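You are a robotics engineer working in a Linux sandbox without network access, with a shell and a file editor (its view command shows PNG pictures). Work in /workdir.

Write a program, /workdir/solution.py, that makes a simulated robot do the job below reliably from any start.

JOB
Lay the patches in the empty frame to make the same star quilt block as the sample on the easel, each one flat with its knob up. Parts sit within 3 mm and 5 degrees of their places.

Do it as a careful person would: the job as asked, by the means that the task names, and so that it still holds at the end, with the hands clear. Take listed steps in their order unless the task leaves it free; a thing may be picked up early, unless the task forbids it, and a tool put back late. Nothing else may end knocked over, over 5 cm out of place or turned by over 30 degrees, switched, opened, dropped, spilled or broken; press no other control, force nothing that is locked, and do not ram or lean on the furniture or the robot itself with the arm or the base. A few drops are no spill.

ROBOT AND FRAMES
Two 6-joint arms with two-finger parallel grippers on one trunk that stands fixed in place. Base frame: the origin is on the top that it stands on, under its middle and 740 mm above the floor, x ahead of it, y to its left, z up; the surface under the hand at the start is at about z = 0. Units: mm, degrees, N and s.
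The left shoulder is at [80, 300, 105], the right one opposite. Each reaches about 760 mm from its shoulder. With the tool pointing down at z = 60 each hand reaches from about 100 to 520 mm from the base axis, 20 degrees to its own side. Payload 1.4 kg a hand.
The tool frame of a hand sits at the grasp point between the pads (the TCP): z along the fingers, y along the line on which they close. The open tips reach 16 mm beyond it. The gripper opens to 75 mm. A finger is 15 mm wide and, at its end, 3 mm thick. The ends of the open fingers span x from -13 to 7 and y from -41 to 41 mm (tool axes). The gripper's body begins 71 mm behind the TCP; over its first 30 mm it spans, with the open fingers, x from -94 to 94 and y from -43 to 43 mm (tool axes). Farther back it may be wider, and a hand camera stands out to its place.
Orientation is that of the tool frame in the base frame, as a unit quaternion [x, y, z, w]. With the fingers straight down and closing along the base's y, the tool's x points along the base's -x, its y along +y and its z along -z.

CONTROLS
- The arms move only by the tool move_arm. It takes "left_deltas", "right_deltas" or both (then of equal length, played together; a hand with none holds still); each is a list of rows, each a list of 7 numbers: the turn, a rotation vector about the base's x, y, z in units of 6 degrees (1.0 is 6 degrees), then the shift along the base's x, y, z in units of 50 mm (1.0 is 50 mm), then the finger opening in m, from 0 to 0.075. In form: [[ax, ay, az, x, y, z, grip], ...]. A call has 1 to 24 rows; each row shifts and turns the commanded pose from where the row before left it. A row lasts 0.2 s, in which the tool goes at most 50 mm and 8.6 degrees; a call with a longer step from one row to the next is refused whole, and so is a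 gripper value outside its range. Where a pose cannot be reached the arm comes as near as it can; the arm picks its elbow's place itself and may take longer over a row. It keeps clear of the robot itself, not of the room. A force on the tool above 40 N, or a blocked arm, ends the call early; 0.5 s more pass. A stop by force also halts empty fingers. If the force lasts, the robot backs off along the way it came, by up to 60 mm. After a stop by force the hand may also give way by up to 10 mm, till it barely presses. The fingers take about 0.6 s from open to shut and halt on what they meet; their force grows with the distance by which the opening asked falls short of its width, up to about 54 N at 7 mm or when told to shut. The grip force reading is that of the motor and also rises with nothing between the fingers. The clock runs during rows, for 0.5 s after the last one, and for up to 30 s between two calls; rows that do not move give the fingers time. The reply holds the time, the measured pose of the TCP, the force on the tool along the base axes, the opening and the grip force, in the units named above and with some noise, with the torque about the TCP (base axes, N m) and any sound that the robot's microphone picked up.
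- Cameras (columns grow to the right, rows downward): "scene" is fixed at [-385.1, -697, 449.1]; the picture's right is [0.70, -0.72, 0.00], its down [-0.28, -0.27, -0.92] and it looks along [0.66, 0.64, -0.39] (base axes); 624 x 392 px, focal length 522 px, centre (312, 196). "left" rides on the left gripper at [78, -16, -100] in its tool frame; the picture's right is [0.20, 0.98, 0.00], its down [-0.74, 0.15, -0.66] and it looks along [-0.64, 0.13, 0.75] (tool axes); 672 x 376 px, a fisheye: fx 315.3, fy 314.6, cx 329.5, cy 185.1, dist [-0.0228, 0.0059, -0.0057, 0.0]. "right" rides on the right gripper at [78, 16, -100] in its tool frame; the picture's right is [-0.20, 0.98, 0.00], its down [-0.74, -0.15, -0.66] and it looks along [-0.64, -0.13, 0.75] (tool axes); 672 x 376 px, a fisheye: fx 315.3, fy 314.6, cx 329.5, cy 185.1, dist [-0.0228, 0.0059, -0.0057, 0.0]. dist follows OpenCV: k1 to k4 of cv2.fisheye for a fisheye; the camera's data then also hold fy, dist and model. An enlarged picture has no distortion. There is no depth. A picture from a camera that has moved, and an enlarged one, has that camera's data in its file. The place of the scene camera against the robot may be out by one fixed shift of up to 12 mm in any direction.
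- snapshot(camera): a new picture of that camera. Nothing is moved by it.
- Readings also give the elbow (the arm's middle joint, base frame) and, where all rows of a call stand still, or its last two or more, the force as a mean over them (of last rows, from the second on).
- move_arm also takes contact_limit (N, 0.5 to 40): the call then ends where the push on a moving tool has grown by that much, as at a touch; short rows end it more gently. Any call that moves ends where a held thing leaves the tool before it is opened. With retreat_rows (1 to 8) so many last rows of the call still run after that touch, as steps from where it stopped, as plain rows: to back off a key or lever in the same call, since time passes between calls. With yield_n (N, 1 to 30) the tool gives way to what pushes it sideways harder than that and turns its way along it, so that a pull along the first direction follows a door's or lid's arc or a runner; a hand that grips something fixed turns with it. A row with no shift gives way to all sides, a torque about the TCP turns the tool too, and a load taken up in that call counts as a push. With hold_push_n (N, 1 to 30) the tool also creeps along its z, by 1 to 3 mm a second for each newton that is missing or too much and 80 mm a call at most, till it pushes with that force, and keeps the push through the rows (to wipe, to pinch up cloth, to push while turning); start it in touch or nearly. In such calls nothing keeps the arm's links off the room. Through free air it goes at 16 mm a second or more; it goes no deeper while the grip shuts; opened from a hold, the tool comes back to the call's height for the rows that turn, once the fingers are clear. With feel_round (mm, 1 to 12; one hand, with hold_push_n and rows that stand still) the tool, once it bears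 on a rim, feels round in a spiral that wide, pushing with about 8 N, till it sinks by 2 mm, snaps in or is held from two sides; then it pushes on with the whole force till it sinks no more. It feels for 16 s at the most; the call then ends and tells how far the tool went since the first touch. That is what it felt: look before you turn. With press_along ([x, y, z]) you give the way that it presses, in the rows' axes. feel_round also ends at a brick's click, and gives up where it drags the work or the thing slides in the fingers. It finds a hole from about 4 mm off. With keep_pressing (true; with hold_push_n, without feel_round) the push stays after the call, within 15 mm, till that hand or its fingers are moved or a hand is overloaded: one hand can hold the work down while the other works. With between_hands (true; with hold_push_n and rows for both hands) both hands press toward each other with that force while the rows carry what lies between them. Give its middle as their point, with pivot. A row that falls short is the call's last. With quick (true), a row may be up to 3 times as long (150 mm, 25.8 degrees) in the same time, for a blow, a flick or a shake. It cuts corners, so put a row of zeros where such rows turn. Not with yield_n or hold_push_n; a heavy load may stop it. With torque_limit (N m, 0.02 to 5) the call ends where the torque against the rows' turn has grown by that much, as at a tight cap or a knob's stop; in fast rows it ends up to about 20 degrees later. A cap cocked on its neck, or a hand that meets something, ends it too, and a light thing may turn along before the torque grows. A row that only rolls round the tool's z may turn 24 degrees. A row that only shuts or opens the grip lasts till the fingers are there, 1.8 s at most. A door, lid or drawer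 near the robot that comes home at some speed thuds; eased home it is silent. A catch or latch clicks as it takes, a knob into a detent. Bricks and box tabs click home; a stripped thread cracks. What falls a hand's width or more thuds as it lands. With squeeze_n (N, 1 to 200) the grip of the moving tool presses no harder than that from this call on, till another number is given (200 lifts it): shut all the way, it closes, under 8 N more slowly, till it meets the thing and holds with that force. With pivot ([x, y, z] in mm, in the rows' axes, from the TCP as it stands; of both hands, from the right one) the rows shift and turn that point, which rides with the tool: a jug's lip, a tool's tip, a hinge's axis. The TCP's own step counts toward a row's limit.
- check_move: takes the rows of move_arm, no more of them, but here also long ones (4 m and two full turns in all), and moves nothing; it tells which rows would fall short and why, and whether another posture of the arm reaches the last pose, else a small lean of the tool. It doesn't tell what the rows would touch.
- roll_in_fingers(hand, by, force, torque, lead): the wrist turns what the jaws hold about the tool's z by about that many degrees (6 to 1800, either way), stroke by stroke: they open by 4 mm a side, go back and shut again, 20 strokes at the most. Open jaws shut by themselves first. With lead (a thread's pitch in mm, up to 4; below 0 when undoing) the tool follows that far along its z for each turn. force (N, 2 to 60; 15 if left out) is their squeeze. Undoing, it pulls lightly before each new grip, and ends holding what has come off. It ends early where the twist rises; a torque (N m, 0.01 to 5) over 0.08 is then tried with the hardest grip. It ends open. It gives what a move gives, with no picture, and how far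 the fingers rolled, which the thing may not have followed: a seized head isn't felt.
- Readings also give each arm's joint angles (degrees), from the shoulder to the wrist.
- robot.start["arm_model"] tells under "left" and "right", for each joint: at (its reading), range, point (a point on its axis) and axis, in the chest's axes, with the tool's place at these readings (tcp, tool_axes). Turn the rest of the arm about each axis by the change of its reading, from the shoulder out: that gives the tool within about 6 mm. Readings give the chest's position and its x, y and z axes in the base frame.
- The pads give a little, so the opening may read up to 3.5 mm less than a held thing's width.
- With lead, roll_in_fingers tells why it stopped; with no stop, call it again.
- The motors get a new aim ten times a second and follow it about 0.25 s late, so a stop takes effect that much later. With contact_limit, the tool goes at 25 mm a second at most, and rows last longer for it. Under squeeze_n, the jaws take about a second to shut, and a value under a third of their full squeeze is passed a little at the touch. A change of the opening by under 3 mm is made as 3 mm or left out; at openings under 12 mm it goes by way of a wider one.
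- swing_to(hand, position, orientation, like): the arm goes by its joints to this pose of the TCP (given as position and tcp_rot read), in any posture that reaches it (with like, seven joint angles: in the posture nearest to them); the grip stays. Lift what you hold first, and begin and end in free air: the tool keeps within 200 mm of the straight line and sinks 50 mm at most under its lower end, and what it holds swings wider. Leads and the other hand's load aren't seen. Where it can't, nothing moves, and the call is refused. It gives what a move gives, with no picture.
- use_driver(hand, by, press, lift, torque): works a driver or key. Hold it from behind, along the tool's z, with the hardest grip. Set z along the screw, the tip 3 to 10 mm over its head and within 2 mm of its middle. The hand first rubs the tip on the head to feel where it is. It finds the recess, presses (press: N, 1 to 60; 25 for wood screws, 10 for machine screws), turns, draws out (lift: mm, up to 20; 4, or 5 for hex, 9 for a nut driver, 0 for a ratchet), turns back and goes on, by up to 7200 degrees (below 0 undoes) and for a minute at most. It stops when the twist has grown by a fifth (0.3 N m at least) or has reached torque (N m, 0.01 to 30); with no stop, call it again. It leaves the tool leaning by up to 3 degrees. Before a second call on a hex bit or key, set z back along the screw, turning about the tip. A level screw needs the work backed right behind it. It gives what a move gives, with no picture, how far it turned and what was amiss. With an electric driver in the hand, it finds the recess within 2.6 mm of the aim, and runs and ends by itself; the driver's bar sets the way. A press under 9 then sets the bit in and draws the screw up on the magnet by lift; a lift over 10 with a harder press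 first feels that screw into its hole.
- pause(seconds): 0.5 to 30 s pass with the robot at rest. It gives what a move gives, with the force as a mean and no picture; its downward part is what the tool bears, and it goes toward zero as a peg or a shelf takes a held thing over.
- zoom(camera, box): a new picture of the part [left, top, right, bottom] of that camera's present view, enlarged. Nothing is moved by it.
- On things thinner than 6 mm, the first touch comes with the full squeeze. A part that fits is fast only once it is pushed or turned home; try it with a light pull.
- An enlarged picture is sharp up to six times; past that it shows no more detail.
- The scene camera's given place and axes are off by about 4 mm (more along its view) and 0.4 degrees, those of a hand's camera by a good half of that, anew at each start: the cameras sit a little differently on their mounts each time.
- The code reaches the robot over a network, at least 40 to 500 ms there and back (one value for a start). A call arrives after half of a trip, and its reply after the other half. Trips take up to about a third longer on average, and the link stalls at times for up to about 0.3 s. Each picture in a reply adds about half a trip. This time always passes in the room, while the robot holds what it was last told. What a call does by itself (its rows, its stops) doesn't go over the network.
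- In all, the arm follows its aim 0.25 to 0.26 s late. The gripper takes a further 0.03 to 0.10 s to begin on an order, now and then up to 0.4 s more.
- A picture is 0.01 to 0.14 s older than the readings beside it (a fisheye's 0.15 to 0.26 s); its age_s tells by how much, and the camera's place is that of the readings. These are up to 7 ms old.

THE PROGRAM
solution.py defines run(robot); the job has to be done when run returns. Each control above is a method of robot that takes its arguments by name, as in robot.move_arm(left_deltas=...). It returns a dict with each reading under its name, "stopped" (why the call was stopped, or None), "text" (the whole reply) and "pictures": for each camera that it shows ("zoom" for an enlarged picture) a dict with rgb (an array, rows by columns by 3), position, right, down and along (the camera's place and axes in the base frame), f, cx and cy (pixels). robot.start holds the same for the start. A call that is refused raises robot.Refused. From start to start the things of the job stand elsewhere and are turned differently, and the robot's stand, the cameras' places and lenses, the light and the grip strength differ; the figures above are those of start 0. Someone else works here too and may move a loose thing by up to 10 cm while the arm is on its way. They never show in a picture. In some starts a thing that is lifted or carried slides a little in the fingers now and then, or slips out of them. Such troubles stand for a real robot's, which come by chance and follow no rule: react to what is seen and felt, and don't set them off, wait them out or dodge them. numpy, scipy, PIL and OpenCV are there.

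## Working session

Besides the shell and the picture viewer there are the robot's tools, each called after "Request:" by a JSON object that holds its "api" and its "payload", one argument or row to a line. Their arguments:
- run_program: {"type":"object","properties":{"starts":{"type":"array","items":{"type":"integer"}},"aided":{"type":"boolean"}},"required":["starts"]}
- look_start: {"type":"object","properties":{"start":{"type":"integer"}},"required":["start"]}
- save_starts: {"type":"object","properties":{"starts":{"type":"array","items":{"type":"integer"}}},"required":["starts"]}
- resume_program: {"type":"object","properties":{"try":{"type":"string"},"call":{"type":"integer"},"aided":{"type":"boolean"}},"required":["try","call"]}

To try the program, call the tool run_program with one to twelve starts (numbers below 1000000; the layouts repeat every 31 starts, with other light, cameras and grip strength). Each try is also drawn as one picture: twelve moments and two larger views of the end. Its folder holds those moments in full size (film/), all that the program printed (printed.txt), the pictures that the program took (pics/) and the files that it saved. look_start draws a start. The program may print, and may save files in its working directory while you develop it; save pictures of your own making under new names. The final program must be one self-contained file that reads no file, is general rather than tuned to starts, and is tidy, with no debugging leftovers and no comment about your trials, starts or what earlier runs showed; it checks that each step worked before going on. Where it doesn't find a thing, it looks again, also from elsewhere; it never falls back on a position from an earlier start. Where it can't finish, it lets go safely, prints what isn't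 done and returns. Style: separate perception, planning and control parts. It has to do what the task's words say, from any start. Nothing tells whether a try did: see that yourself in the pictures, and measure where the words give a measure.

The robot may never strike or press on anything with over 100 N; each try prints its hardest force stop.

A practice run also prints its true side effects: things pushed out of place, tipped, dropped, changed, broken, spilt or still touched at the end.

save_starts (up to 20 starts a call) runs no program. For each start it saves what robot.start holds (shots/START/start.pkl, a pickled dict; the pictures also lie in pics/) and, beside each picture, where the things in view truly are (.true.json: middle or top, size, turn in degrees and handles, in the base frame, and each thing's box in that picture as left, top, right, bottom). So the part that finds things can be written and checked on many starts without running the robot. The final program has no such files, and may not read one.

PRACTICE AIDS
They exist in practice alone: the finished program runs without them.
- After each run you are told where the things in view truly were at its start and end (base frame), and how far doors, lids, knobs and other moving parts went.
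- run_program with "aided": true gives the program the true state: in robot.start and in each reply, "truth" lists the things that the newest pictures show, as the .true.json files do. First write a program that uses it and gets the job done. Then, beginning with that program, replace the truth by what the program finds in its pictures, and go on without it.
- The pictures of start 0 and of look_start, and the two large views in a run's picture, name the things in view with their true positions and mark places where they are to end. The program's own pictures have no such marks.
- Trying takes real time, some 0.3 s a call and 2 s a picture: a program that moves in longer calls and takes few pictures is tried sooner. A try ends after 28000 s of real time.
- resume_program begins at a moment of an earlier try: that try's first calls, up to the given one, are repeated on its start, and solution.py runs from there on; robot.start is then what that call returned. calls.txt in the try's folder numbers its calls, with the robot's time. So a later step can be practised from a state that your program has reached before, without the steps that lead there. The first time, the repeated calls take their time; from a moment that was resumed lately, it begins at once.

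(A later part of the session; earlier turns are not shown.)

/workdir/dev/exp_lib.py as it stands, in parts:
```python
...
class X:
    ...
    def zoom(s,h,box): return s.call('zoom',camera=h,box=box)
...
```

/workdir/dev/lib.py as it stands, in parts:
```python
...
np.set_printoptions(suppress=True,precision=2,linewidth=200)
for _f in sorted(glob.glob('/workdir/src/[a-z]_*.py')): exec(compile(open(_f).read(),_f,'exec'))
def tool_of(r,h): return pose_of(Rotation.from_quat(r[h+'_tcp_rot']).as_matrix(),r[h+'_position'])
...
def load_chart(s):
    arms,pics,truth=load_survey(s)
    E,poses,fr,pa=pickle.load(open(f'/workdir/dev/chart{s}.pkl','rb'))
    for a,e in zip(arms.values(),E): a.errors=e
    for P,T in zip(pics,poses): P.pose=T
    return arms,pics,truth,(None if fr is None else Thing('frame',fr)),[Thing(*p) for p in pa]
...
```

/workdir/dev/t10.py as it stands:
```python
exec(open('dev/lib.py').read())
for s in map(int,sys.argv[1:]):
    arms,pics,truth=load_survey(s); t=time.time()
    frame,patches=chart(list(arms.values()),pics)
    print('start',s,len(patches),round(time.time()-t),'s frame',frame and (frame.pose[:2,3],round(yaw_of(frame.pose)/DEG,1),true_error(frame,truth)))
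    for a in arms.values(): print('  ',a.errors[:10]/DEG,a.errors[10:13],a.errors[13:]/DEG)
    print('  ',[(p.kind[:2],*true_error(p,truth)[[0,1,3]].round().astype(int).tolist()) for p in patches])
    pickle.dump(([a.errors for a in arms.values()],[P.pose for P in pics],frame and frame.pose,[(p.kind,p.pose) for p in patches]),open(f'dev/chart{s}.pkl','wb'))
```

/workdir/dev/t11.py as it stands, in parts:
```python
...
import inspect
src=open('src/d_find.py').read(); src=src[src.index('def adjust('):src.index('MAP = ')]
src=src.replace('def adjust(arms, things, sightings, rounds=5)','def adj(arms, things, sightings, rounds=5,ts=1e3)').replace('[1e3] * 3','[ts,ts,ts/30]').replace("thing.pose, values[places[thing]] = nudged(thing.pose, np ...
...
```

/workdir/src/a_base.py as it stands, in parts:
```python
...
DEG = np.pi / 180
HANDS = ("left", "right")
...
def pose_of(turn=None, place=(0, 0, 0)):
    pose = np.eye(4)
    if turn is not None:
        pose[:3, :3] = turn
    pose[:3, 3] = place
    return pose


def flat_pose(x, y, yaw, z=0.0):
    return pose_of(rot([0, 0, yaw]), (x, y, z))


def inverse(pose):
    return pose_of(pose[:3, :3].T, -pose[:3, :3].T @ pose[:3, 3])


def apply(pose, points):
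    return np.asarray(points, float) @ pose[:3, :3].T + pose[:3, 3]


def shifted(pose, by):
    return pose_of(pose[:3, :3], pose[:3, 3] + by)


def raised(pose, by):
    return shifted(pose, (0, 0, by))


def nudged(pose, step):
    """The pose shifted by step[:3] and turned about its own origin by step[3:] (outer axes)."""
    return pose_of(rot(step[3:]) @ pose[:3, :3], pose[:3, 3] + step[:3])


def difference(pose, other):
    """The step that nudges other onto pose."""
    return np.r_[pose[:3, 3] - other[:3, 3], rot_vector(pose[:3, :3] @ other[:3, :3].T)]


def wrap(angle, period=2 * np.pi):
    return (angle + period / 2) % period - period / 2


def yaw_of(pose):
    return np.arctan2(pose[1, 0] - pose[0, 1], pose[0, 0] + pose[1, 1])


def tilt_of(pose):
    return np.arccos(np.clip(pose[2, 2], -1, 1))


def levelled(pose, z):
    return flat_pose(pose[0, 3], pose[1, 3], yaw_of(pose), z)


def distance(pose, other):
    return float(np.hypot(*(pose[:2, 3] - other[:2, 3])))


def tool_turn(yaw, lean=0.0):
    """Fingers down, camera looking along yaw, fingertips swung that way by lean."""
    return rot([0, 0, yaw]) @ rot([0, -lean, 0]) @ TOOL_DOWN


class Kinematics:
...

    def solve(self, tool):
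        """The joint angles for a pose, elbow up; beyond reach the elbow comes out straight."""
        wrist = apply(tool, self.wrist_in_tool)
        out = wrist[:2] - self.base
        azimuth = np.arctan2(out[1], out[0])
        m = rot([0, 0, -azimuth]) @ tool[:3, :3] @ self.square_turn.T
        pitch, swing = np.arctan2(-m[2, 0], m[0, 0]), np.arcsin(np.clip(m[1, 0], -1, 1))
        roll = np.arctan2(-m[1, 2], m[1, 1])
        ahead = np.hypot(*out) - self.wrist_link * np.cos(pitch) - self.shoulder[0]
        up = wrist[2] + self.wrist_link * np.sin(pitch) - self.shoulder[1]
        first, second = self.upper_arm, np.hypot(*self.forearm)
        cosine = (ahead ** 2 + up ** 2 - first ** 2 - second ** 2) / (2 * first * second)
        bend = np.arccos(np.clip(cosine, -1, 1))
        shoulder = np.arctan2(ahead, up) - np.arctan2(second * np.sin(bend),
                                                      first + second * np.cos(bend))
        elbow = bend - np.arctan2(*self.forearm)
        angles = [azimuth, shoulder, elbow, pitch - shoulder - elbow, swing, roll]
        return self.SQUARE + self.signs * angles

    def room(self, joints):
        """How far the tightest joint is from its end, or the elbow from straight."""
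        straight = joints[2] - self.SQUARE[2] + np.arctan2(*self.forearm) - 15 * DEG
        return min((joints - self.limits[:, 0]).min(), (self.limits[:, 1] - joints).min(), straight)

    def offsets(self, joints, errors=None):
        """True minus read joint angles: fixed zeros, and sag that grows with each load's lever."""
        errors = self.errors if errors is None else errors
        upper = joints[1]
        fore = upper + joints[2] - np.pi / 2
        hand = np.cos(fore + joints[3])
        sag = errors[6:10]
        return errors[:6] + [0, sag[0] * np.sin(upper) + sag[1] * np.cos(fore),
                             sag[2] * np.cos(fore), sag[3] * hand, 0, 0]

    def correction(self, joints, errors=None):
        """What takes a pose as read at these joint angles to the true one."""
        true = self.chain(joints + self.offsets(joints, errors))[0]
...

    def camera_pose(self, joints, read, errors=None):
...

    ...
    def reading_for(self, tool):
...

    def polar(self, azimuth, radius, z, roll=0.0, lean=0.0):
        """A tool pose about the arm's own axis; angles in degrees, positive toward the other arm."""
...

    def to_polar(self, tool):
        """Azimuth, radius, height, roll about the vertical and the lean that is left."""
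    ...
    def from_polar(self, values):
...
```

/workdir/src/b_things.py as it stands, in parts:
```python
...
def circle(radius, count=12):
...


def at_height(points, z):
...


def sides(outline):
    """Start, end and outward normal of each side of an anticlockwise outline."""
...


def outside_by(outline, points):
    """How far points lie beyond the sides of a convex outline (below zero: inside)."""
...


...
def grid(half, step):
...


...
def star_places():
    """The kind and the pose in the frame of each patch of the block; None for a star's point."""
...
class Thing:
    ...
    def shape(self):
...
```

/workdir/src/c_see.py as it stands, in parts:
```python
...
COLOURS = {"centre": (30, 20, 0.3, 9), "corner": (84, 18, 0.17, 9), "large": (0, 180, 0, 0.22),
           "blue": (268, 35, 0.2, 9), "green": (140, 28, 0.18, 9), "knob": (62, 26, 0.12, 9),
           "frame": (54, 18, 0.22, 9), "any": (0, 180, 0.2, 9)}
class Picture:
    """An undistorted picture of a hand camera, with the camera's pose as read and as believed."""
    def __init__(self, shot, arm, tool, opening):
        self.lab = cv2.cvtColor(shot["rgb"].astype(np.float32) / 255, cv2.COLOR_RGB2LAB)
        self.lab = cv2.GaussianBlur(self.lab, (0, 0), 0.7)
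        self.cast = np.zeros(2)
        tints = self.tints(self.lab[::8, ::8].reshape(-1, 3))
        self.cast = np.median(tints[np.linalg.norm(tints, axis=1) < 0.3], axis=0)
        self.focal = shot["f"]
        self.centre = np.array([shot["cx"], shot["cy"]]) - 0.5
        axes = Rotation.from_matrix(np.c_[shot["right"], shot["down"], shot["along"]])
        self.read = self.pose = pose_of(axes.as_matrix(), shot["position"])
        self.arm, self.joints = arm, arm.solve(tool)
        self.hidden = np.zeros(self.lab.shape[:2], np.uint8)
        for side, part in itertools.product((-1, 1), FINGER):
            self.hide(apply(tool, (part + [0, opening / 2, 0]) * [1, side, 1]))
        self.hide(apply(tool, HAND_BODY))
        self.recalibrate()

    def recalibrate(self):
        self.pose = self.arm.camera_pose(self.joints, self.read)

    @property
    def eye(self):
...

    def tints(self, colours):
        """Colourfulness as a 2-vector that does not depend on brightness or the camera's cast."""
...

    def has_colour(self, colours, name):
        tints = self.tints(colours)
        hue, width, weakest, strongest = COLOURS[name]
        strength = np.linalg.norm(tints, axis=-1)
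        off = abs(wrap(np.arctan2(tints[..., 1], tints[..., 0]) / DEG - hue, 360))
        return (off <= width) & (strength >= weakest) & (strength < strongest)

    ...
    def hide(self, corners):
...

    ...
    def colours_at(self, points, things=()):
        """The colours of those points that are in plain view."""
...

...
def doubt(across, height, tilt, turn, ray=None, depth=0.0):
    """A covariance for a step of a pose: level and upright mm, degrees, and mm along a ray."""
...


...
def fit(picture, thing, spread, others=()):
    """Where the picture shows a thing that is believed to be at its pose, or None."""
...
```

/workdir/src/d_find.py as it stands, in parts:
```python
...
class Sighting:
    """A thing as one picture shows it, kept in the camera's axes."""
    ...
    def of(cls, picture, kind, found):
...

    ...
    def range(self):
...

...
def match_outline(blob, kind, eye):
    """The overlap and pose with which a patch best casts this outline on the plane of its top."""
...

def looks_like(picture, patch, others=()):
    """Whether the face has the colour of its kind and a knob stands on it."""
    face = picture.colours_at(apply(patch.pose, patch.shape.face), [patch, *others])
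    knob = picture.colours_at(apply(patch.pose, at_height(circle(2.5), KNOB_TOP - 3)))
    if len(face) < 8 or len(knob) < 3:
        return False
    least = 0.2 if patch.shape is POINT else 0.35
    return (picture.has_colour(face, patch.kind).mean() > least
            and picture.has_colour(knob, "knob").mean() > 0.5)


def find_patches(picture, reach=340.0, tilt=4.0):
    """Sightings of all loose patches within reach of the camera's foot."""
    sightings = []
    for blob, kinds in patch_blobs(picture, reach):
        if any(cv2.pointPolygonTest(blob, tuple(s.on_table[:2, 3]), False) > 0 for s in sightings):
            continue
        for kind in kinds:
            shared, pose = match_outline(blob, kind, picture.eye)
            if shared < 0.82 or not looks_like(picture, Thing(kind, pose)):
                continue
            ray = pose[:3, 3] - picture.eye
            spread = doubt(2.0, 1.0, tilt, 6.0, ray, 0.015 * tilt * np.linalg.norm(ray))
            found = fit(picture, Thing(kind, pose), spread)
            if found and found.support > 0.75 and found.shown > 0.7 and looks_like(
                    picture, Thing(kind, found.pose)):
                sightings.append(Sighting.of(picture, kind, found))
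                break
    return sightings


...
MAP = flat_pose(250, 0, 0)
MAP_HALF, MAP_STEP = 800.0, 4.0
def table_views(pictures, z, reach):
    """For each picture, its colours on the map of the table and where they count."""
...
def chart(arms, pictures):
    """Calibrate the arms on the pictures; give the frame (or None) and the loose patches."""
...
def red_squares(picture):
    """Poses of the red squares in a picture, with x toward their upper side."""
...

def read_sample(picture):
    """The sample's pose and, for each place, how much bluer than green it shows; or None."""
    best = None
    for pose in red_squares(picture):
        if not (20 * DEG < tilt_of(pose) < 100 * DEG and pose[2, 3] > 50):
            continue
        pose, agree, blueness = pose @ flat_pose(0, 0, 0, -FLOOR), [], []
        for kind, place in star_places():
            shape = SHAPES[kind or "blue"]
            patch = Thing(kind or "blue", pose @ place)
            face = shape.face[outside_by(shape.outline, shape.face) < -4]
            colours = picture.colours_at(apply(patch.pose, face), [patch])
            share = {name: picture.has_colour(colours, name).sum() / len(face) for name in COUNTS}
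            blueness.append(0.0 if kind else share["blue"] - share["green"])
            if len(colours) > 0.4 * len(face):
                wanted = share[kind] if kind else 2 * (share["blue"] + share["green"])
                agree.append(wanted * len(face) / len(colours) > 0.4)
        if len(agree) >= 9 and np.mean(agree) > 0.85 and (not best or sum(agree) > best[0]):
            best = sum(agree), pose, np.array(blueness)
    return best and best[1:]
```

View /workdir/dev/t.jpg

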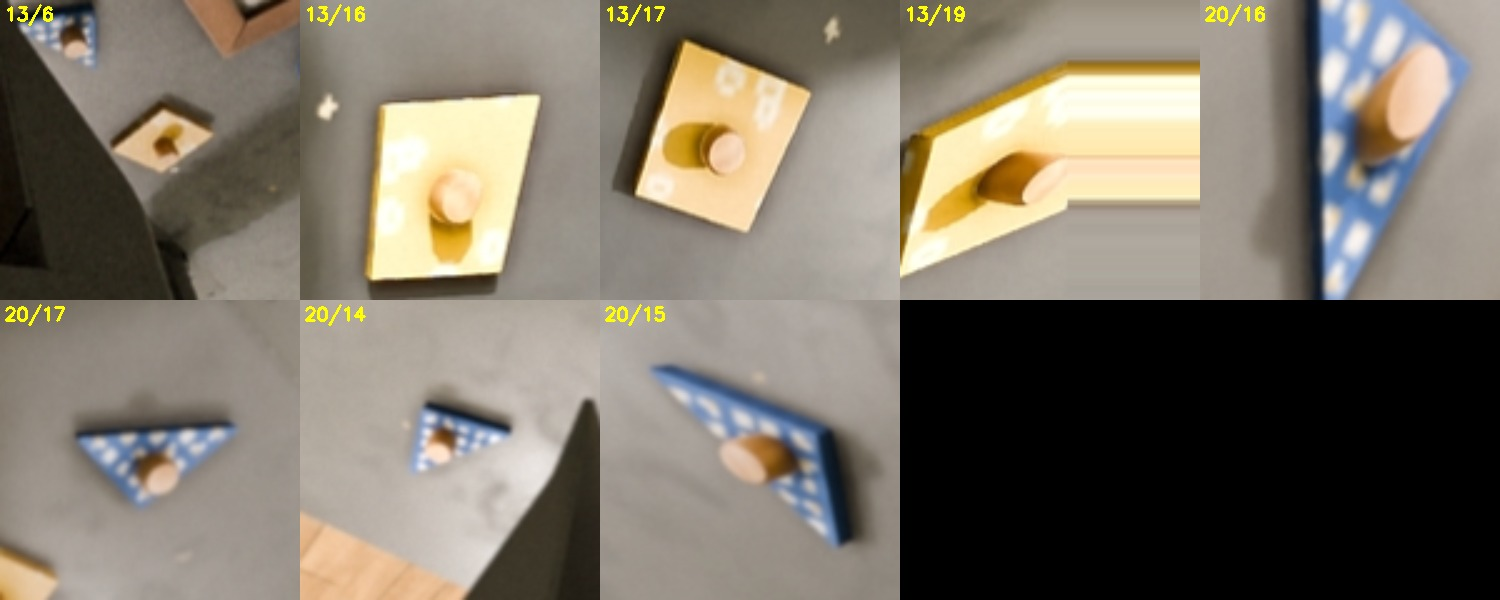

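View /workdir/runs/010_start1/film.png

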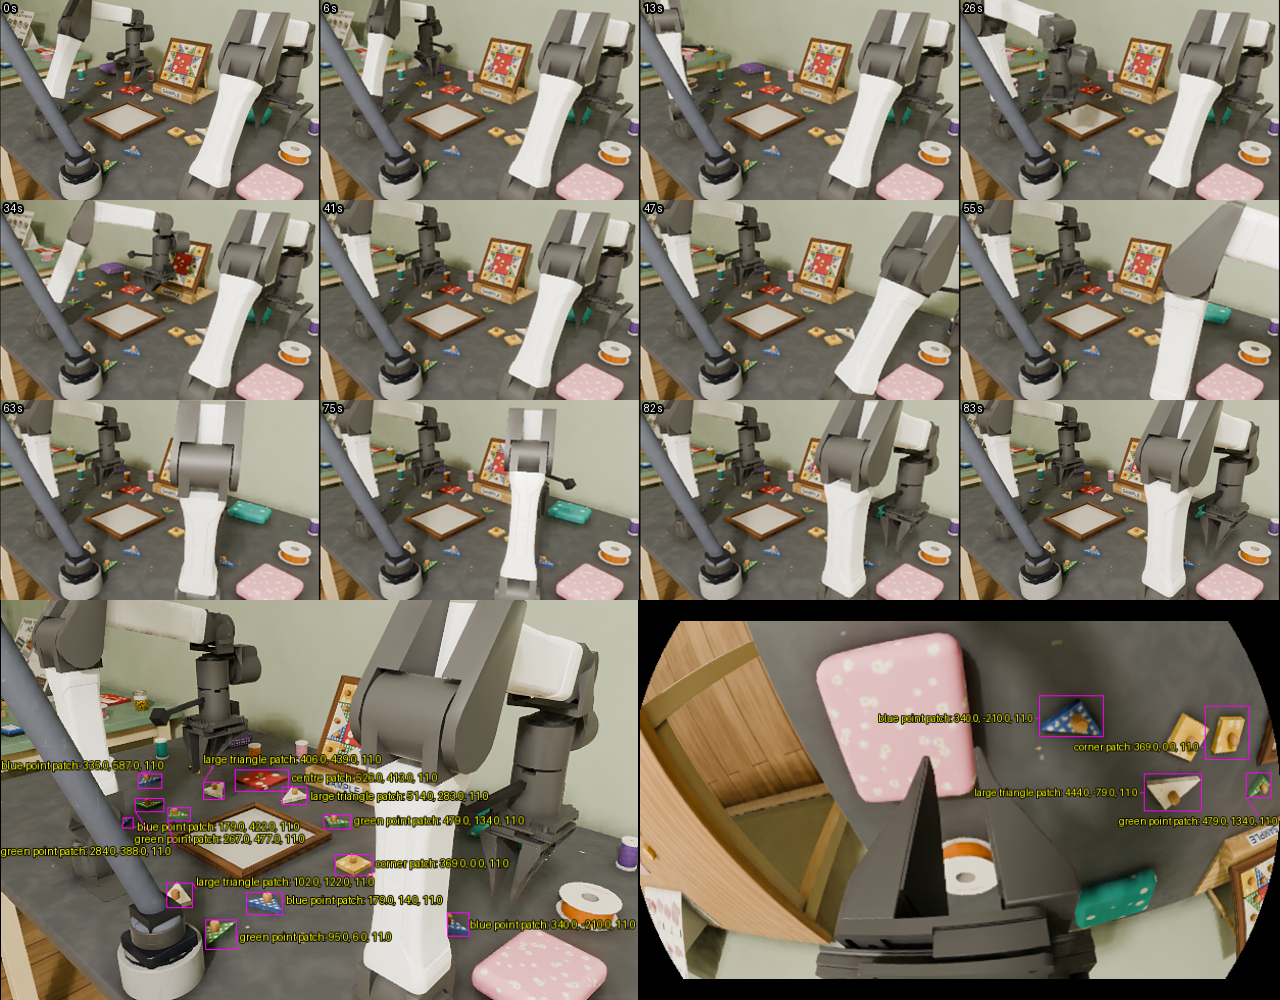

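```bash
cd /workdir && python3 - <<'E'
s=open('src/a_base.py').read()
old=s[s.index("    def solve(self, tool):"):s.index("    def offsets(")]
s=s.replace(old,'''    def solve(self, tool):
        """The joint angles for poses, elbow up; beyond reach the elbow comes out straight."""
        x, y, z = np.moveaxis(tool[..., :3, :3] @ self.wrist_in_tool + tool[..., :3, 3], -1, 0)
        x, y = x - self.base[0], y - self.base[1]
        azimuth = np.arctan2(y, x)
        m = np.moveaxis(tool[..., :3, :3] @ self.square_turn.T, (-2, -1), (0, 1))
        radial = np.cos(azimuth) * m[0] + np.sin(azimuth) * m[1]
        across = np.cos(azimuth) * m[1] - np.sin(azimuth) * m[0]
        pitch, swing = np.arctan2(-m[2, 0], radial[0]), np.arcsin(np.clip(across[0], -1, 1))
        roll = np.arctan2(-across[2], across[1])
        ahead = np.hypot(x, y) - self.wrist_link * np.cos(pitch) - self.shoulder[0]
        up = z + self.wrist_link * np.sin(pitch) - self.shoulder[1]
        first, second = self.upper_arm, np.hypot(*self.forearm)
        cosine = (ahead ** 2 + up ** 2 - first ** 2 - second ** 2) / (2 * first * second)
        bend = np.arccos(np.clip(cosine, -1, 1))
        shoulder = np.arctan2(ahead, up) - np.arctan2(second * np.sin(bend),
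                                                      first + second * np.cos(bend))
        elbow = bend - np.arctan2(*self.forearm)
        angles = np.stack([azimuth, shoulder, elbow, pitch - shoulder - elbow, swing, roll], -1)
        return self.SQUARE + self.signs * angles

    def room(self, joints):
        """How far the tightest joint is from its end, or the elbow from straight."""
        straight = joints[..., 2] - self.SQUARE[2] + np.arctan2(*self.forearm) - 15 * DEG
        ends = np.minimum(joints - self.limits[:, 0], self.limits[:, 1] - joints)
        return np.minimum(ends.min(-1), straight)

''')
s+='''
    def eased(self, reading):
        """The pose with the least extra tilt, outward or inward, that brings it within reach."""
        out = reading[:2, 3] - self.base
        axis = np.r_[0, 0, 0, out[1], -out[0], 0] / np.hypot(*out)
        for tilt in sorted(np.arange(-20, 40, 0.5) * DEG, key=abs):
            if self.room(self.solve(nudged(reading, tilt * axis))) > 1.5 * DEG:
                return nudged(reading, tilt * axis)
        return reading
'''
open('src/a_base.py','w').write(s)

s=open('src/c_see.py').read()
s=s.replace('''    def has_colour(self, colours, name):''','''    def has_colour(self, colours, name, faint=False):''')
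s=s.replace("(strength >= weakest) & (strength < strongest)","(strength >= (0.5 if faint else 1) * weakest) & (strength < strongest)")
s=s.replace('''        return (off <= width) & (strength >= (0.5 if faint else 1) * weakest) & (strength < strongest)''','''        weakest = 0.5 * weakest if faint else weakest
        return (off <= width) & (strength >= weakest) & (strength < strongest)''')
s=s.replace('"knob": (62, 26, 0.12, 9)','"knob": (58, 34, 0.1, 9)')
s=s.replace("        self.arm, self.joints = arm, arm.solve(tool)\n","        self.arm, self.joints, self.reading = arm, arm.solve(tool), tool\n")
s=s.replace('''        self.pose = self.arm.camera_pose(self.joints, self.read)
''','''        self.pose = self.arm.camera_pose(self.joints, self.read)
        self.tool = self.arm.correction(self.joints) @ self.reading
''')
open('src/c_see.py','w').write(s)

s=open('src/d_find.py').read()
s=s.replace('''    return (picture.has_colour(face, patch.kind).mean() > least
            and picture.has_colour(knob, "knob").mean() > 0.5)''','''    return (picture.has_colour(face, patch.kind, faint=True).mean() > least
            and picture.has_colour(knob, "knob", faint=True).mean() > 0.5)''')
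old=s[s.index("        for kind in kinds:\n            shared"):s.index("    return sightings")]
s=s.replace(old,'''        fits = []
        for kind in kinds:
            shared, pose = match_outline(blob, kind, picture.eye)
            if shared > 0.8 and looks_like(picture, Thing(kind, pose), knob=False):
                ray = pose[:3, 3] - picture.eye
                spread = doubt(2.0, 1.0, tilt, 6.0, ray, 0.015 * tilt * np.linalg.norm(ray))
                found = fit(picture, Thing(kind, pose), spread)
                if found and found.support > 0.75 and found.shown > 0.7 and looks_like(
                        picture, Thing(kind, found.pose)):
                    fits.append((kind, found))
        if fits:
            sightings.append(Sighting.of(picture, *max(fits, key=lambda pair: pair[1].support)))
''')
old=s[s.index("def looks_like"):s.index("def find_patches")]
s=s.replace(old,'''def looks_like(picture, patch, others=(), knob=True):
    """Whether the face has the colour of its kind and a knob stands on it."""
    face = picture.colours_at(apply(patch.pose, patch.shape.face), [patch, *others])
    least = 0.2 if patch.shape is POINT else 0.35
    if picture.has_colour(face, patch.kind, faint=True).sum() < max(least * len(face), 4):
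        return False
    wood = picture.colours_at(apply(patch.pose, at_height(circle(2.5), KNOB_TOP - 4)))
    return not knob or picture.has_colour(wood, "knob", faint=True).sum() > max(len(wood) / 2, 2)


''')
old=s[s.index("def read_sample"):]
s=s.replace(old,'''def read_sample(picture):
    """The sample's pose and the kind of patch at each place, None where unclear; or None."""
    best = None
    for pose in red_squares(picture):
        if not (20 * DEG < tilt_of(pose) < 100 * DEG and pose[2, 3] > 50):
            continue
        pose, kinds = pose @ flat_pose(0, 0, 0, -FLOOR), []
        for kind, place in star_places():
            patch = Thing(kind or "blue", pose @ place)
            face = patch.shape.face[outside_by(patch.shape.outline, patch.shape.face) < -4]
            colours = picture.colours_at(apply(patch.pose, face), [patch])
            blue, green, own = (picture.has_colour(colours, name, faint=True).sum() / len(face)
                                for name in ("blue", "green", kind or "any"))
            kinds.append(kind if kind and own > 0.3 else None if kind else
                         "blue" if blue > 0.08 + 4 * green else
                         "green" if green > 0.08 + 4 * blue else None)
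        if kinds.count(None) < (best[1].count(None) if best else 9):
            best = pose, kinds
    return best
''')
open('src/d_find.py','w').write(s)
E
cat > src/e_plan.py <<'E'

# ======================================================================================
# Planning
# ======================================================================================

GRIP_YAWS = np.arange(0, 360, 5) * DEG
GRIP_LEANS = np.arange(-20, 36, 5) * DEG
PINCH = np.array([1.0, 0.0, 11.0])     # where the middle of a knob lies between the pads
FINGERTIP = np.array([[7.0, 0, 16], [-3, 0, 16], [-13, 0, 6]])
HAND_POINTS = np.array([[x, side * y, z] for side in (-1, 0, 1) for x, y, z in (
    (-30, 35, -35), (8, 35, -35), (-45, 50, -65), (20, 50, -65), (-45, 50, -100), (20, 50, -100),
    (-35, 35, -160), (94, 30, -80), (94, 30, -115))], float)


def grip_pose(yaw, lean):
    """The tool in the axes of the patch that it takes, with the fingertips just over the face."""
    turn = tool_turn(yaw, lean)
    place = -turn @ PINCH
    place[2] = THICKNESS + 2.5 - (FINGERTIP @ turn[2]).min()
    return pose_of(turn, place)


GRIPS = np.array([[grip_pose(yaw, lean) for lean in GRIP_LEANS] for yaw in GRIP_YAWS])


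def grip_costs(arm, pose, precise=False):
    """How awkward each of GRIPS is on a patch at this pose; infinite where it can't be used."""
    tools = pose @ GRIPS
    lifted = tools.copy()
    lifted[..., 2, 3] += 22 if precise else 8
    room = np.minimum(*(arm.room(arm.solve(t) - arm.errors[:6]) for t in (tools, lifted))) / DEG
    points = np.einsum("...ij,pj->...pi", tools[..., :3, :3], HAND_POINTS) + tools[..., None, :3, 3]
    x, y, z = np.moveaxis(points, -1, 0)
    trunk = np.hypot(x, y) - np.where(z < 65, 50, 36)
    shoulders = np.hypot(x - arm.base[0], abs(y) - abs(arm.base[1])) - 55
    clear = np.minimum(np.minimum(trunk, shoulders), z - pose[2, 3] - KNOB_TOP).min(-1)
    cost = (np.maximum(14 - room, 0) / 6) ** 2 + (np.maximum(25 - clear, 0) / 12) ** 2
    cost += (GRIP_LEANS / DEG / (7 if precise else 16)) ** 2
    return np.where((room > 2.0) & (clear > 3.0), cost, np.inf)


@dataclass(eq=False)
class Place:
    """A place of the block; its pose and that of the patch laid there are in the frame's axes."""
    kind: str
    pose: np.ndarray
    laid: np.ndarray = None

    def error(self, pose=None):
        """Shift and turn from this place to a pose, by default that of its patch."""
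        pose = self.laid if pose is None else pose
        turn = wrap(yaw_of(pose) - yaw_of(self.pose), SHAPES[self.kind].period)
        return distance(pose, self.pose), abs(turn)


@dataclass(eq=False)
class Move:
    """One arm carrying one patch, to its place or to a spot from which it is taken anew."""
    cost: float
    arm: Kinematics
    patch: Thing
    grip: np.ndarray
    goal: np.ndarray
    place: Place = None


def turned(costs, steps):
    """The grip costs on the same patch turned by so many steps of GRIP_YAWS."""
    return np.roll(costs, -steps, axis=0)


class Planner:
    """Chooses which arm takes which patch by which grip, with a stop on the way where needed."""

    RELAY_COST = 9.0

    def __init__(self, arms):
        self.arms = arms
        self.failures = []

    def avoid(self, arm, tool):
        self.failures.append((arm, tool))

    def costs(self, arm, pose, precise=False):
        costs, tools = grip_costs(arm, pose, precise), pose @ GRIPS
        for failed_arm, tool in self.failures:
            if failed_arm is arm and distance(tool, pose) < 30:
                likeness_ = (tools[..., :3, :3] * tool[:3, :3]).sum((-1, -2))
                costs = costs + 12 * np.exp((likeness_ - 3) / (25 * DEG) ** 2)
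        return costs

    def endings(self, arm, frame, places):
        """Each way for a patch to end at one of the places, with the costs of its grips."""
        for place in places:
            costs, period = self.costs(arm, frame.pose @ place.pose, True), SHAPES[place.kind].period
            for yaw in np.arange(0, 2 * np.pi - 0.1, period):
                steps = round(yaw / GRIP_YAWS[1])
                yield place, place.pose @ flat_pose(0, 0, yaw), turned(costs, steps)

    def choose(self, frame, patches, places, spots):
        """The next move toward laying one of the patches, or None; spots(kind) are free spots."""
        endings = {arm: list(self.endings(arm, frame, places)) for arm in self.arms}
        picks = {(arm, patch): self.costs(arm, patch.pose) for arm in self.arms for patch in patches}
        moves = []
        for (arm, patch), pick in picks.items():
            for place, goal, lay in endings[arm]:
                if place.kind == patch.kind:
                    moves.append(self.cheapest(pick + lay, arm, patch, goal, place))
        if min(move.cost for move in moves) > self.RELAY_COST:
            for kind in {patch.kind for patch in patches}:
                lays = {arm: np.min([lay for place, _, lay in endings[arm] if place.kind == kind], 0)
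                        for arm in self.arms}
                own = {key: pick for key, pick in picks.items() if key[1].kind == kind}
                moves += self.relays(own, lays, spots(kind))
        best = min(moves, key=lambda move: move.cost)
        return best if np.isfinite(best.cost) else None

    def relays(self, picks, lays, spots):
        for spot in spots:
            level = {arm: self.costs(arm, flat_pose(*spot, 0)) for arm in self.arms}
            for steps in range(0, len(GRIP_YAWS), 3):
                there = {arm: turned(costs, steps) for arm, costs in level.items()}
                onward = self.RELAY_COST + min((there[arm] + lays[arm]).min() for arm in self.arms)
                for (arm, patch), pick in picks.items() if np.isfinite(onward) else ():
                    way = distance(patch.pose, flat_pose(*spot, 0)) / 300
                    yield self.cheapest(pick + there[arm] + onward + way, arm, patch,
                                        flat_pose(*spot, GRIP_YAWS[steps]))

    @staticmethod
    def cheapest(costs, arm, patch, goal, place=None):
        index = np.unravel_index(costs.argmin(), costs.shape)
        return Move(costs[index], arm, patch, GRIPS[index], goal, place)


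def footprint(thing):
    return apply(thing.pose, at_height(thing.shape.outline, 0))[:, :2]


def gap_between(one, other):
    """The width of the gap between two convex outlines; below zero where they overlap."""
    gaps = []
    for first, second in ((one, other), (other, one)):
        starts, _, normals = sides(first)
        gaps.append((second @ normals.T - (starts * normals).sum(1)).min(0).max())
    return max(gaps)


def roomiest(patch, neighbours):
    """The pose near the patch's own that is farthest from its neighbours, and its least gap."""
    outlines = [footprint(other) for other in neighbours]
    outlines = [outline for outline in outlines if gap_between(footprint(patch), outline) < 6]

    def moved(step):
        return nudged(patch.pose, np.array([step[0], step[1], 0, 0, 0, step[2] * DEG]))

    def gaps(step):
        outline = footprint(Thing(patch.kind, moved(step)))
        return np.array([6.0] + [gap_between(outline, other) for other in outlines])

    def tightness(step):
        return np.log(np.exp(-4 * gaps(step)).sum()) / 4 + 0.06 * step @ step

    best = minimize(tightness, np.zeros(3), method="Nelder-Mead",
                    options={"initial_simplex": np.eye(4, 3) * 0.7, "xatol": 0.02}).x
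    return moved(best), gaps(best).min()


def free_spots(bare, arms, things, kind):
    """Spots of bare table, clear of the robot and of these things, that take such a patch."""
    radius = SHAPES[kind].radius
    room = cv2.distanceTransform(np.uint8(bare), cv2.DIST_L2, 5)[::8, ::8].ravel() * MAP_STEP
    spots = (grid(MAP_HALF, 8 * MAP_STEP) + MAP[:2, 3])[room > radius + 15]
    spots = spots[spots[:, 0] > arms[0].base[0] + 60 + radius]
    spots = spots[np.min([np.linalg.norm(spots - arm.base, axis=1) for arm in arms], 0) < 430]
    for thing in things:
        spots = spots[outside_by(footprint(thing), spots) > radius + 14]
    return spots
E
cat >> src/d_find.py <<'E'


def bare_table(pictures, patches):
    """Where on the map the table is bare, or will be once these patches are taken."""
    votes = plain = 0
    for picture, colours, shown in table_views(pictures, 0, 300):
        grey = shown & (np.linalg.norm(picture.tints(colours), axis=-1) < 0.13)
        if grey.any():
            light = colours[..., 0] + 16
            votes, plain = votes + shown, plain + (grey & (light < 1.45 * np.median(light[grey])))
    bare = cv2.medianBlur(np.uint8(plain > 0.5 * votes), 5)
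    for patch in patches:
        place = ((patch.pose[:2, 3] - MAP[:2, 3] + MAP_HALF) / MAP_STEP).round().astype(int)
        cv2.circle(bare, place.tolist(), int((patch.shape.radius + 12) / MAP_STEP), 1, -1)
    return bare
E
cat > src/f_control.py <<'E'

# ======================================================================================
# Control
# ======================================================================================

WIDE, MIDDLE, NEAR = [60, 0, 600, 300], [90, 0, 570, 300], [190, 0, 470, 260]
CRUISE_HEIGHT, CRUISE_RADIUS = 90.0, 400.0
SQUEEZE = 25.0


class Trouble(Exception):
    """A step did not work out; the job looks again and carries on."""


class Arm(Kinematics):
    """Moves one hand. Poses given to it are true ones; aim and reading are the motors' own."""

    def __init__(self, robot, hand):
        super().__init__(robot.start, hand)
        self.robot, self.hand = robot, hand
        self.take_readings(robot.start)
        self.aim, self.grip = self.reading, 75.0
        self.lag = np.zeros(6)
        self.mounts = []

    def take_readings(self, reply):
        turn = Rotation.from_quat(reply[self.hand + "_tcp_rot"]).as_matrix()
        self.reading = pose_of(turn, reply[self.hand + "_position"])
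        self.opening = reply[self.hand + "_grip_width"]

    @property
    def pose(self):
        return self.correction(self.solve(self.reading)) @ self.reading

    def send(self, aims, **options):
        """Play these aims, one to a row."""
        for first in range(0, len(aims), 24):
            rows, aim = [], self.aim
            for target in aims[first:first + 24]:
                step = difference(target, aim)
                step[:3] = step[:3].round(1)
                aim = nudged(aim, step)
                rows.append([*(step[3:] / (6 * DEG)), *(step[:3] / 50), self.grip / 1000])
            try:
                reply = self.robot.move_arm(**{self.hand + "_deltas": rows}, **options)
            except self.robot.Refused as refusal:
                raise Trouble(f"a move was refused: {refusal}") from None
            self.take_readings(reply)
            self.aim = aim
            #D note('send', self.hand, len(rows), difference(self.reading, aim) * UN, self.opening, reply['stopped'], [k for k in reply if 'reach' in k or 'sound' in k])
            if reply["stopped"] or any("out of reach" in key for key in reply):
                #D note(reply['text'])
                self.aim = self.reading
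                raise Trouble(f"the {self.hand} arm stopped: {reply['stopped'] or 'out of reach'}")

    def follow(self, waypoints, speed):
        """Pass through these aims on arcs about the arm's axis, at so many mm a row."""
        aims, here = [], self.to_polar(self.aim)
        for there in map(self.to_polar, waypoints):
            change = abs(there - here)
            length = np.linalg.norm([change[0] * max(here[1], there[1]), change[1], change[2]])
            turn = change[0] + np.linalg.norm(change[3:])
            count = int(max(length / speed, turn / (6.5 * DEG))) + 1
            aims += [self.eased(self.from_polar(here + (there - here) * (k + 1) / count))
                     for k in range(count)]
            here = there
        self.send(aims + aims[-1:])

    def go(self, *poses, speed=30.0):
        self.follow([nudged(self.reading_for(pose), self.lag) for pose in poses], speed)

    def travel(self, pose):
        """Go to a pose over the top of everything that lies on the table."""
        start, goal = self.to_polar(self.pose), self.to_polar(pose)
        way = []
        for end in (start, goal):
            high = np.r_[end[:2], max(end[2], CRUISE_HEIGHT), end[3:]]
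            way.append([high, np.r_[end[0], np.clip(end[1], 170, CRUISE_RADIUS), high[2:]]])
        if distance(self.pose, pose) < 100:
            way = [way[0][:1], way[1][:1]]
        self.go(*map(self.from_polar, way[0] + way[1][::-1]), pose)

    def come_down(self, pose, drop, press=0.0):
        """Come down on a pose from above, which leaves the joints' friction the same each time."""
        self.go(raised(pose, drop), raised(pose, -press), speed=4.0)

    def settle(self, pose, within, drop=7.0):
        """Come down on a pose in free air until the readings agree with it."""
        for _ in range(4):
            self.come_down(pose, drop)
            miss = difference(self.eased(self.reading_for(pose)), self.reading)
            #D note('settle', miss * UN)
            if np.linalg.norm(miss[:3]) > 15:
                raise Trouble(f"the {self.hand} arm does not get to its goal")
            self.lag = np.clip(self.lag + 0.8 * miss, -LAG_LIMIT, LAG_LIMIT)
            if np.linalg.norm(miss * MISS_WEIGHTS) < within:
                break

    def rise(self, by):
        self.follow([raised(self.aim, by)], 6.0)

    def set_grip(self, opening):
        self.grip = opening
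        self.send([self.aim] * 3, squeeze_n=SQUEEZE)

    def look(self, box):
        shot = self.robot.zoom(camera=self.hand, box=box)["pictures"]["zoom"]
        return Picture(shot, self, self.reading, self.opening)


LAG_LIMIT = np.r_[5.0, 5.0, 14.0, [2.5 * DEG] * 3]
MISS_WEIGHTS = np.r_[1.0, 1.0, 0.3, 15.0, 15.0, 35.0]
E
cat > src/g_job.py <<'E'

# ======================================================================================
# The job
# ======================================================================================

# Viewpoints about an arm's own axis: azimuth, radius, height, roll and lean.
SURVEY = [(0, 300, 130, 0, 0), (-15, 370, 120, -70, 0), (-35, 360, 170, 0, 20),
          (-65, 260, 130, -60, 0), (-30, 190, 125, 0, 0), (30, 190, 125, 0, 0),
          (65, 230, 130, 75, 0), (42, 340, 165, 0, 18), (25, 340, 120, 70, 0),
          (5, 330, 190, 0, 22)]
CLOSER_LOOKS = [(-20, 400, 130, -20, 15), (-50, 380, 120, 0, 8), (-85, 260, 130, 0, 0),
                (-60, 170, 120, -90, 0), (0, 180, 120, 90, 0), (60, 170, 120, 60, 0),
                (55, 330, 125, -30, 0), (30, 380, 125, 0, 10), (0, 300, 130, -45, 0)]
SAMPLE_LOOKS = [(azimuth, 330, 190, 0, 25) for azimuth in (30, -25, 55, 5, -45)]
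PARKED = (-50, 210, 130, 0, 0)
STAGES = (("corner",), ("large",), ("blue", "green"), ("centre",))


class Job:
    def __init__(self, robot):
        self.arms = [Arm(robot, hand) for hand in HANDS]
        self.planner = Planner(self.arms)
        self.frame, self.loose, self.places, self.bare = None, [], [], None
        self.busy = None

    def use(self, arm):
        """Let one arm work, with the other out of its way."""
        if self.busy not in (None, arm):
            self.busy.travel(self.busy.polar(*PARKED))
        self.busy = arm

    def view(self, arm, viewpoint, box=WIDE):
        self.use(arm)
        arm.grip = 20.0
        arm.travel(arm.polar(*viewpoint))
        return arm.look(box)

    def laid(self, frame_pose, but=None):
        return [Thing(place.kind, frame_pose @ place.laid) for place in self.places
                if place.laid is not None and place is not but]

    # ---- looking round ----

    def survey(self):
        pictures = []
        for viewpoints in (SURVEY, CLOSER_LOOKS):
            pictures += [self.view(arm, point) for arm in self.arms for point in viewpoints]
            self.frame, self.loose = chart(self.arms, pictures)
            #D note('chart', len(self.loose), self.frame and self.frame.pose[:2, 3], [a.errors for a in self.arms]); keep('chart', self.frame, self.loose, [a.errors for a in self.arms], [p.pose for p in pictures])
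            if self.frame and len(self.loose) == sum(COUNTS.values()):
                break
        if self.frame is None:
            raise Trouble("the empty frame was not found")
        self.frame.pose = flat_pose(*self.frame.pose[:2, 3], wrap(yaw_of(self.frame.pose), np.pi / 2))
        self.bare = bare_table(pictures, self.loose)

    def study_sample(self):
        """Read which colour each point of the star has."""
        for arm in sorted(self.arms, key=lambda arm: abs(arm.base[1] - self.frame.pose[1, 3])):
            for viewpoint in SAMPLE_LOOKS:
                seen = read_sample(self.view(arm, viewpoint, [110, 0, 550, 376]))
                #D note('sample', viewpoint, seen and (seen[0][:3, 3], seen[0][:3, 2], ''.join((k or '?')[0] for k in seen[1])))
                if seen and all(seen[1].count(kind) == count for kind, count in COUNTS.items()):
                    self.places = [Place(kind, pose) for kind, (_, pose) in zip(seen[1], star_places())]
                    return
        raise Trouble("the sample could not be read")

    def sight_frame(self, picture, guess=None, but=None):
        """The frame's pose as this picture shows it."""
        pose = self.frame.pose if guess is None else guess
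        spread = doubt(2.5, 2.5, 0.6, 0.7) if guess is None else doubt(0.8, 0.8, 0.25, 0.25)
        found = fit(picture, Thing("frame", pose), spread, self.laid(pose, but))
        #D note('frame', found and (difference(found.pose, self.frame.pose) * UN, found.support, found.shown, np.sqrt(np.diag(found.spread)) * UN))
        if not found or found.support < 0.6:
            raise Trouble("the frame is not where it was")
        #D show(picture, Thing('frame', found.pose))
        return found.pose

    # ---- taking and carrying ----

    def take(self, move):
        """Grip the patch by its knob and lift it; gives its pose in the tool's axes."""
        arm, patch = move.arm, move.patch
        self.use(arm)
        arm.grip = 30.0
        arm.travel(raised(patch.pose @ move.grip, 24))
        picture = arm.look(NEAR)
        found = fit(picture, patch, doubt(3.5, 2.0, 0.8, 4.0))
        #D note('pick', found and (difference(found.pose, patch.pose) * UN, found.support, found.shown))
        if not found or found.support < 0.7 or not looks_like(picture, Thing(patch.kind, found.pose)):
            raise Trouble(f"the {patch.kind} patch is not where it was")
        #D show(picture, Thing(patch.kind, found.pose))
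        pose = levelled(found.pose, found.pose[2, 3])
        arm.settle(raised(pose @ move.grip, 16), 2.0)
        arm.come_down(pose @ move.grip, 16)
        in_hand = inverse(arm.pose) @ pose
        arm.set_grip(0.0)
        if not 8 < arm.opening < 15:
            raise Trouble("the fingers missed the knob")
        self.loose.remove(patch)
        arm.rise(14)
        picture = arm.look(NEAR)
        found = fit(picture, Thing(patch.kind, picture.tool @ in_hand), doubt(2.0, 1.5, 1.5, 4.0))
        #D note('held', found and (difference(inverse(picture.tool) @ found.pose, inverse(move.grip)) * UN, found.support, found.shown, np.sqrt(np.diag(found.spread)) * UN))
        if not found or found.support < 0.6:
            raise Trouble("the patch is not in the hand")
        #D show(picture, Thing(patch.kind, found.pose))
        return Held(arm, patch.kind, inverse(picture.pose) @ found.pose, inverse(picture.tool) @ found.pose)

    def set_aside(self, held, pose):
        arm = held.arm
        arm.travel(held.tool_for(raised(pose, 14)))
        arm.come_down(held.tool_for(pose), 14, press=2.5)
        self.loose.append(Thing(held.kind, levelled(arm.pose @ held.in_tool, 0)))
        arm.set_grip(24.0)
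        arm.rise(25)

    # ---- laying ----

    def targets(self, move):
        """Where in the frame to lower the patch, and how far to slide it on from there."""
        place, goal = move.place, move.goal
        if place.kind in ("corner", "large"):
            outward = np.r_[np.sign(goal[:2, 3].round()), 0]
            return shifted(goal, -1.8 * outward), 5.5 * outward
        neighbours = self.laid(np.eye(4), but=place)
        if place.kind != "centre" and self.places[0].laid is None:
            neighbours.append(Thing("centre", self.places[0].pose))
        target, gap = roomiest(Thing(place.kind, goal), neighbours)
        #D note('target', difference(target, goal) * UN, gap)
        return target, np.zeros(3)

    def glance(self, held, place, guess=None):
        """The frame's pose, and the held patch in the frame's axes."""
        picture = held.arm.look(MIDDLE)
        patch = held.update(picture)
        picture.hide(apply(patch.pose, np.vstack([patch.shape.corners, patch.shape.knob])))
        frame = self.sight_frame(picture, guess, place)
        return frame, inverse(frame) @ patch.pose

    def lay(self, held, move):
        arm, place = held.arm, move.place
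        target, slide = self.targets(move)
        arm.travel(held.tool_for(self.frame.pose @ raised(target, 26)))
        frame, now = self.glance(held, place)
        for attempt in range(6):
            for _ in range(3):
                arm.settle(held.tool_for(frame @ raised(target, 11)), 1.2 if slide.any() else 0.5)
                frame, now = self.glance(held, place, frame)
                miss = difference(raised(target, 11), now)
                #D note('hover', miss * UN)
                if np.linalg.norm(miss * MISS_WEIGHTS) < (1.5 if slide.any() else 0.7):
                    break
            arm.follow([raised(arm.aim, -(now[2, 3] - FLOOR) - 2.0)], 3.0)
            #D frame, now = self.glance(held, place, frame); note('down', difference(target, now) * UN)
            if slide.any():
                push = frame[:3, :3] @ slide
                arm.follow([shifted(arm.aim, push), shifted(arm.aim, 0.6 * push)], 2.0)
            frame, now = self.glance(held, place, frame)
            #D note('seated', difference(now, move.goal) * UN)
            if now[2, 3] < FLOOR + 2.0 and tilt_of(now) < 3 * DEG:
                break
            arm.rise(14)
        else:
            raise Trouble(f"the {place.kind} patch does not go in")
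        arm.set_grip(23.0)
        place.laid = levelled(now, FLOOR)
        arm.rise(26)
        picture = arm.look(MIDDLE)
        frame = self.sight_frame(picture, frame)
        found = fit(picture, Thing(place.kind, frame @ place.laid), doubt(1.0, 0.3, 0.2, 1.5), self.laid(frame, place))
        #D note('laid', found and (difference(inverse(frame) @ found.pose, move.goal) * UN, found.support, found.shown)); found and show(picture, Thing(place.kind, found.pose))
        #D note('truth', truth_in_frame(place))
        if found and found.support > 0.5:
            place.laid = levelled(inverse(frame) @ found.pose, FLOOR)

    def spots(self, kind):
        return free_spots(self.bare, self.arms, [self.frame, *self.loose], kind)

    def work(self):
        self.survey()
        self.study_sample()
        for kinds in STAGES:
            while places := [p for p in self.places if p.kind in kinds and p.laid is None]:
                patches = [patch for patch in self.loose if patch.kind in kinds]
                move = self.planner.choose(self.frame, patches, places, self.spots)
                #D note('MOVE', move.patch.kind, move.arm.hand, move.cost, move.patch.pose[:2, 3], move.goal[:2, 3], 'lay' if move.place else 'relay', 'lean', np.arcsin(-move.grip[2, 0]) / DEG)
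                held = self.take(move)
                if move.place:
                    self.lay(held, move)
                else:
                    self.set_aside(held, move.goal)
        self.use(object())


@dataclass
class Held:
    """A patch in the fingers."""
    arm: Arm
    kind: str
    in_camera: np.ndarray
    in_tool: np.ndarray

    def tool_for(self, pose):
        return pose @ inverse(self.in_tool)

    def update(self, picture):
        patch = Thing(self.kind, picture.pose @ self.in_camera)
        found = fit(picture, patch, doubt(0.8, 0.8, 1.0, 1.5))
        #D note('inhand', found and (difference(found.pose, patch.pose) * UN, found.support, found.shown)); show(picture, patch)
        self.in_tool = inverse(picture.tool) @ patch.pose
        return patch


def run(robot):
    #D robot = record(robot)
    job = Job(robot)
    try:
        job.work()
    except Trouble as trouble:
        print("Not done:", trouble)
    #D finish()
E
cat > dev/rec.py <<'E'

# ---------------- development only ----------------
import pickle, time
UN = np.r_[1, 1, 1, [1 / DEG] * 3]
np.set_printoptions(suppress=True, precision=1, linewidth=220, legacy='1.25')
DEV = dict(pics=[], keep=[], shows=[], truth=None, t=0, calls=0, file=None)
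def note(*a):
    if DEV['file'] is None: DEV['file'] = open('notes.txt', 'w')
    def f(v):
        if isinstance(v, (float, np.floating)): return f'{v:.2f}'
        if isinstance(v, (tuple, list)): return '(' + ' '.join(map(f, v)) + ')'
        return str(v)
    print(f"[{DEV['calls']} p{len(DEV['pics']) - 1} {DEV['t']:.0f}s]", *map(f, a), file=DEV['file'], flush=True)
def keep(name, *a):
    def plain(v):
        if isinstance(v, Thing): return (v.kind, v.pose.copy())
        if isinstance(v, list): return [plain(x) for x in v]
        return v
    DEV['keep'].append((name, len(DEV['pics']) - 1, *map(plain, a))); finish()
def show(picture, thing): DEV['shows'].append((picture.number, thing.kind, inverse(picture.pose) @ thing.pose))
def truth_in_frame(place):
    T = DEV['truth'] or []
    return [(t['name'][:2], t['centre'], t['yaw'], t['tilt']) for t in T if 'patch' in t['name'] and (t['centre'][2] > 12 or t['tilt']) and t not in DEV.setdefault('told', []) and not DEV['told'].append(t)]
_init = Picture.__init__
def _picture(self, shot, arm, tool, opening):
    _init(self, shot, arm, tool, opening); self.number = len(DEV['pics'])
    DEV['pics'].append(dict(shot={k: v for k, v in shot.items() if k != 'rgb'}, hand=arm.hand, tool=tool, opening=opening, errors=arm.errors.copy(), truth=DEV['truth'], call=DEV['calls']))
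    if self.number % 10 == 0: finish()
Picture.__init__ = _picture
def finish(): pickle.dump({k: v for k, v in DEV.items() if k != 'file'}, open('dev.pkl', 'wb'))
def record(robot):
    DEV['start'] = {k: v for k, v in robot.start.items() if k != 'pictures'}
    class R:
        def __getattr__(self, name):
            v = getattr(robot, name)
            if name in ('start', 'Refused'): return v
            def call(**k):
                r = v(**k); DEV['calls'] += 1; DEV['t'] = r.get('time_s', DEV['t'])
                if r.get('truth'): DEV['truth'] = r['truth']
                return r
            return call
    return R()
E
cat > dev/build.py <<'E'
import glob,re,sys
mode=sys.argv[1] if len(sys.argv)>1 else 'dev'
s='\n'.join(open(f).read().rstrip('\n')+'\n' for f in sorted(glob.glob('/workdir/src/[a-z]_*.py')))
if mode=='final': s=re.sub(r'(?m)^ *#D .*\n','',s)
else:
    s=re.sub(r'(?m)^( *)#D ',r'\1',s)+open('/workdir/dev/rec.py').read()
    for f in sys.argv[2:]: s+='\n'+open(f).read()
compile(s,'solution.py','exec'); open('/workdir/solution.py','w').write(s); print(len(s.splitlines()),'lines')
E
python3 dev/build.py && python3 dev/t10.py 13 11 20 | grep start && cat > dev/t15.py <<'E'
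exec(open('dev/lib.py').read())
for s in map(int,sys.argv[1:]):
    arms,pics,truth,frame,loose=load_chart(s); A=list(arms.values())
    bare=bare_table(pics,loose); frame.pose=flat_pose(*frame.pose[:2,3],wrap(yaw_of(frame.pose),np.pi/2))
    places=[Place(k or ('green' if i%4==3 else 'blue'),p) for i,(k,p) in enumerate(star_places())]
    pl=Planner(A); t=time.time(); out=[]
    for kinds in STAGES:
        while (P:=[p for p in places if p.kind in kinds and p.laid is None]) and (Q:=[p for p in loose if p.kind in kinds]):
            m=pl.choose(frame,Q,P,lambda k:free_spots(bare,A,[frame,*loose],k))
            if m is None: print('NO PLAN',[q.pose[:2,3] for q in Q]); break
            out.append(f"{m.patch.kind[:2]}{m.arm.hand[0].upper()}{'' if m.place else '*'} {m.cost:.0f}/{np.arcsin(-m.grip[2,0])/DEG:.0f}")
            if m.place: m.place.laid=m.goal; loose.remove(m.patch)
            else: m.patch.pose=m.goal
            if len(out)>40: break
    print(s,round(time.time()-t),len(free_spots(bare,A,[frame],'large')),' '.join(out))
E
python3 dev/t15.py 14 13 4 11 1 20
```

```text
1487 lines
start 13 17 25 s frame (array([307.19,   2.6 ]), np.float64(-0.2), None)
start 11 16 22 s frame (array([ 306.9, -301.1]), np.float64(0.2), None)
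start 20 17 23 s frame (array([ 312.55, -295.55]), np.float64(0.5), None)Traceback (most recent call last):
  File "/workdir/dev/t15.py", line 11, in <module>
    out.append(f"{m.patch.kind[:2]}{m.arm.hand[0].upper()}{'' if m.place else '*'} {m.cost:.0f}/{np.arcsin(-m.grip[2,0])/DEG:.0f}")
                                    ^^^^^^^^^^
AttributeError: 'Kinematics' object has no attribute 'hand'
```

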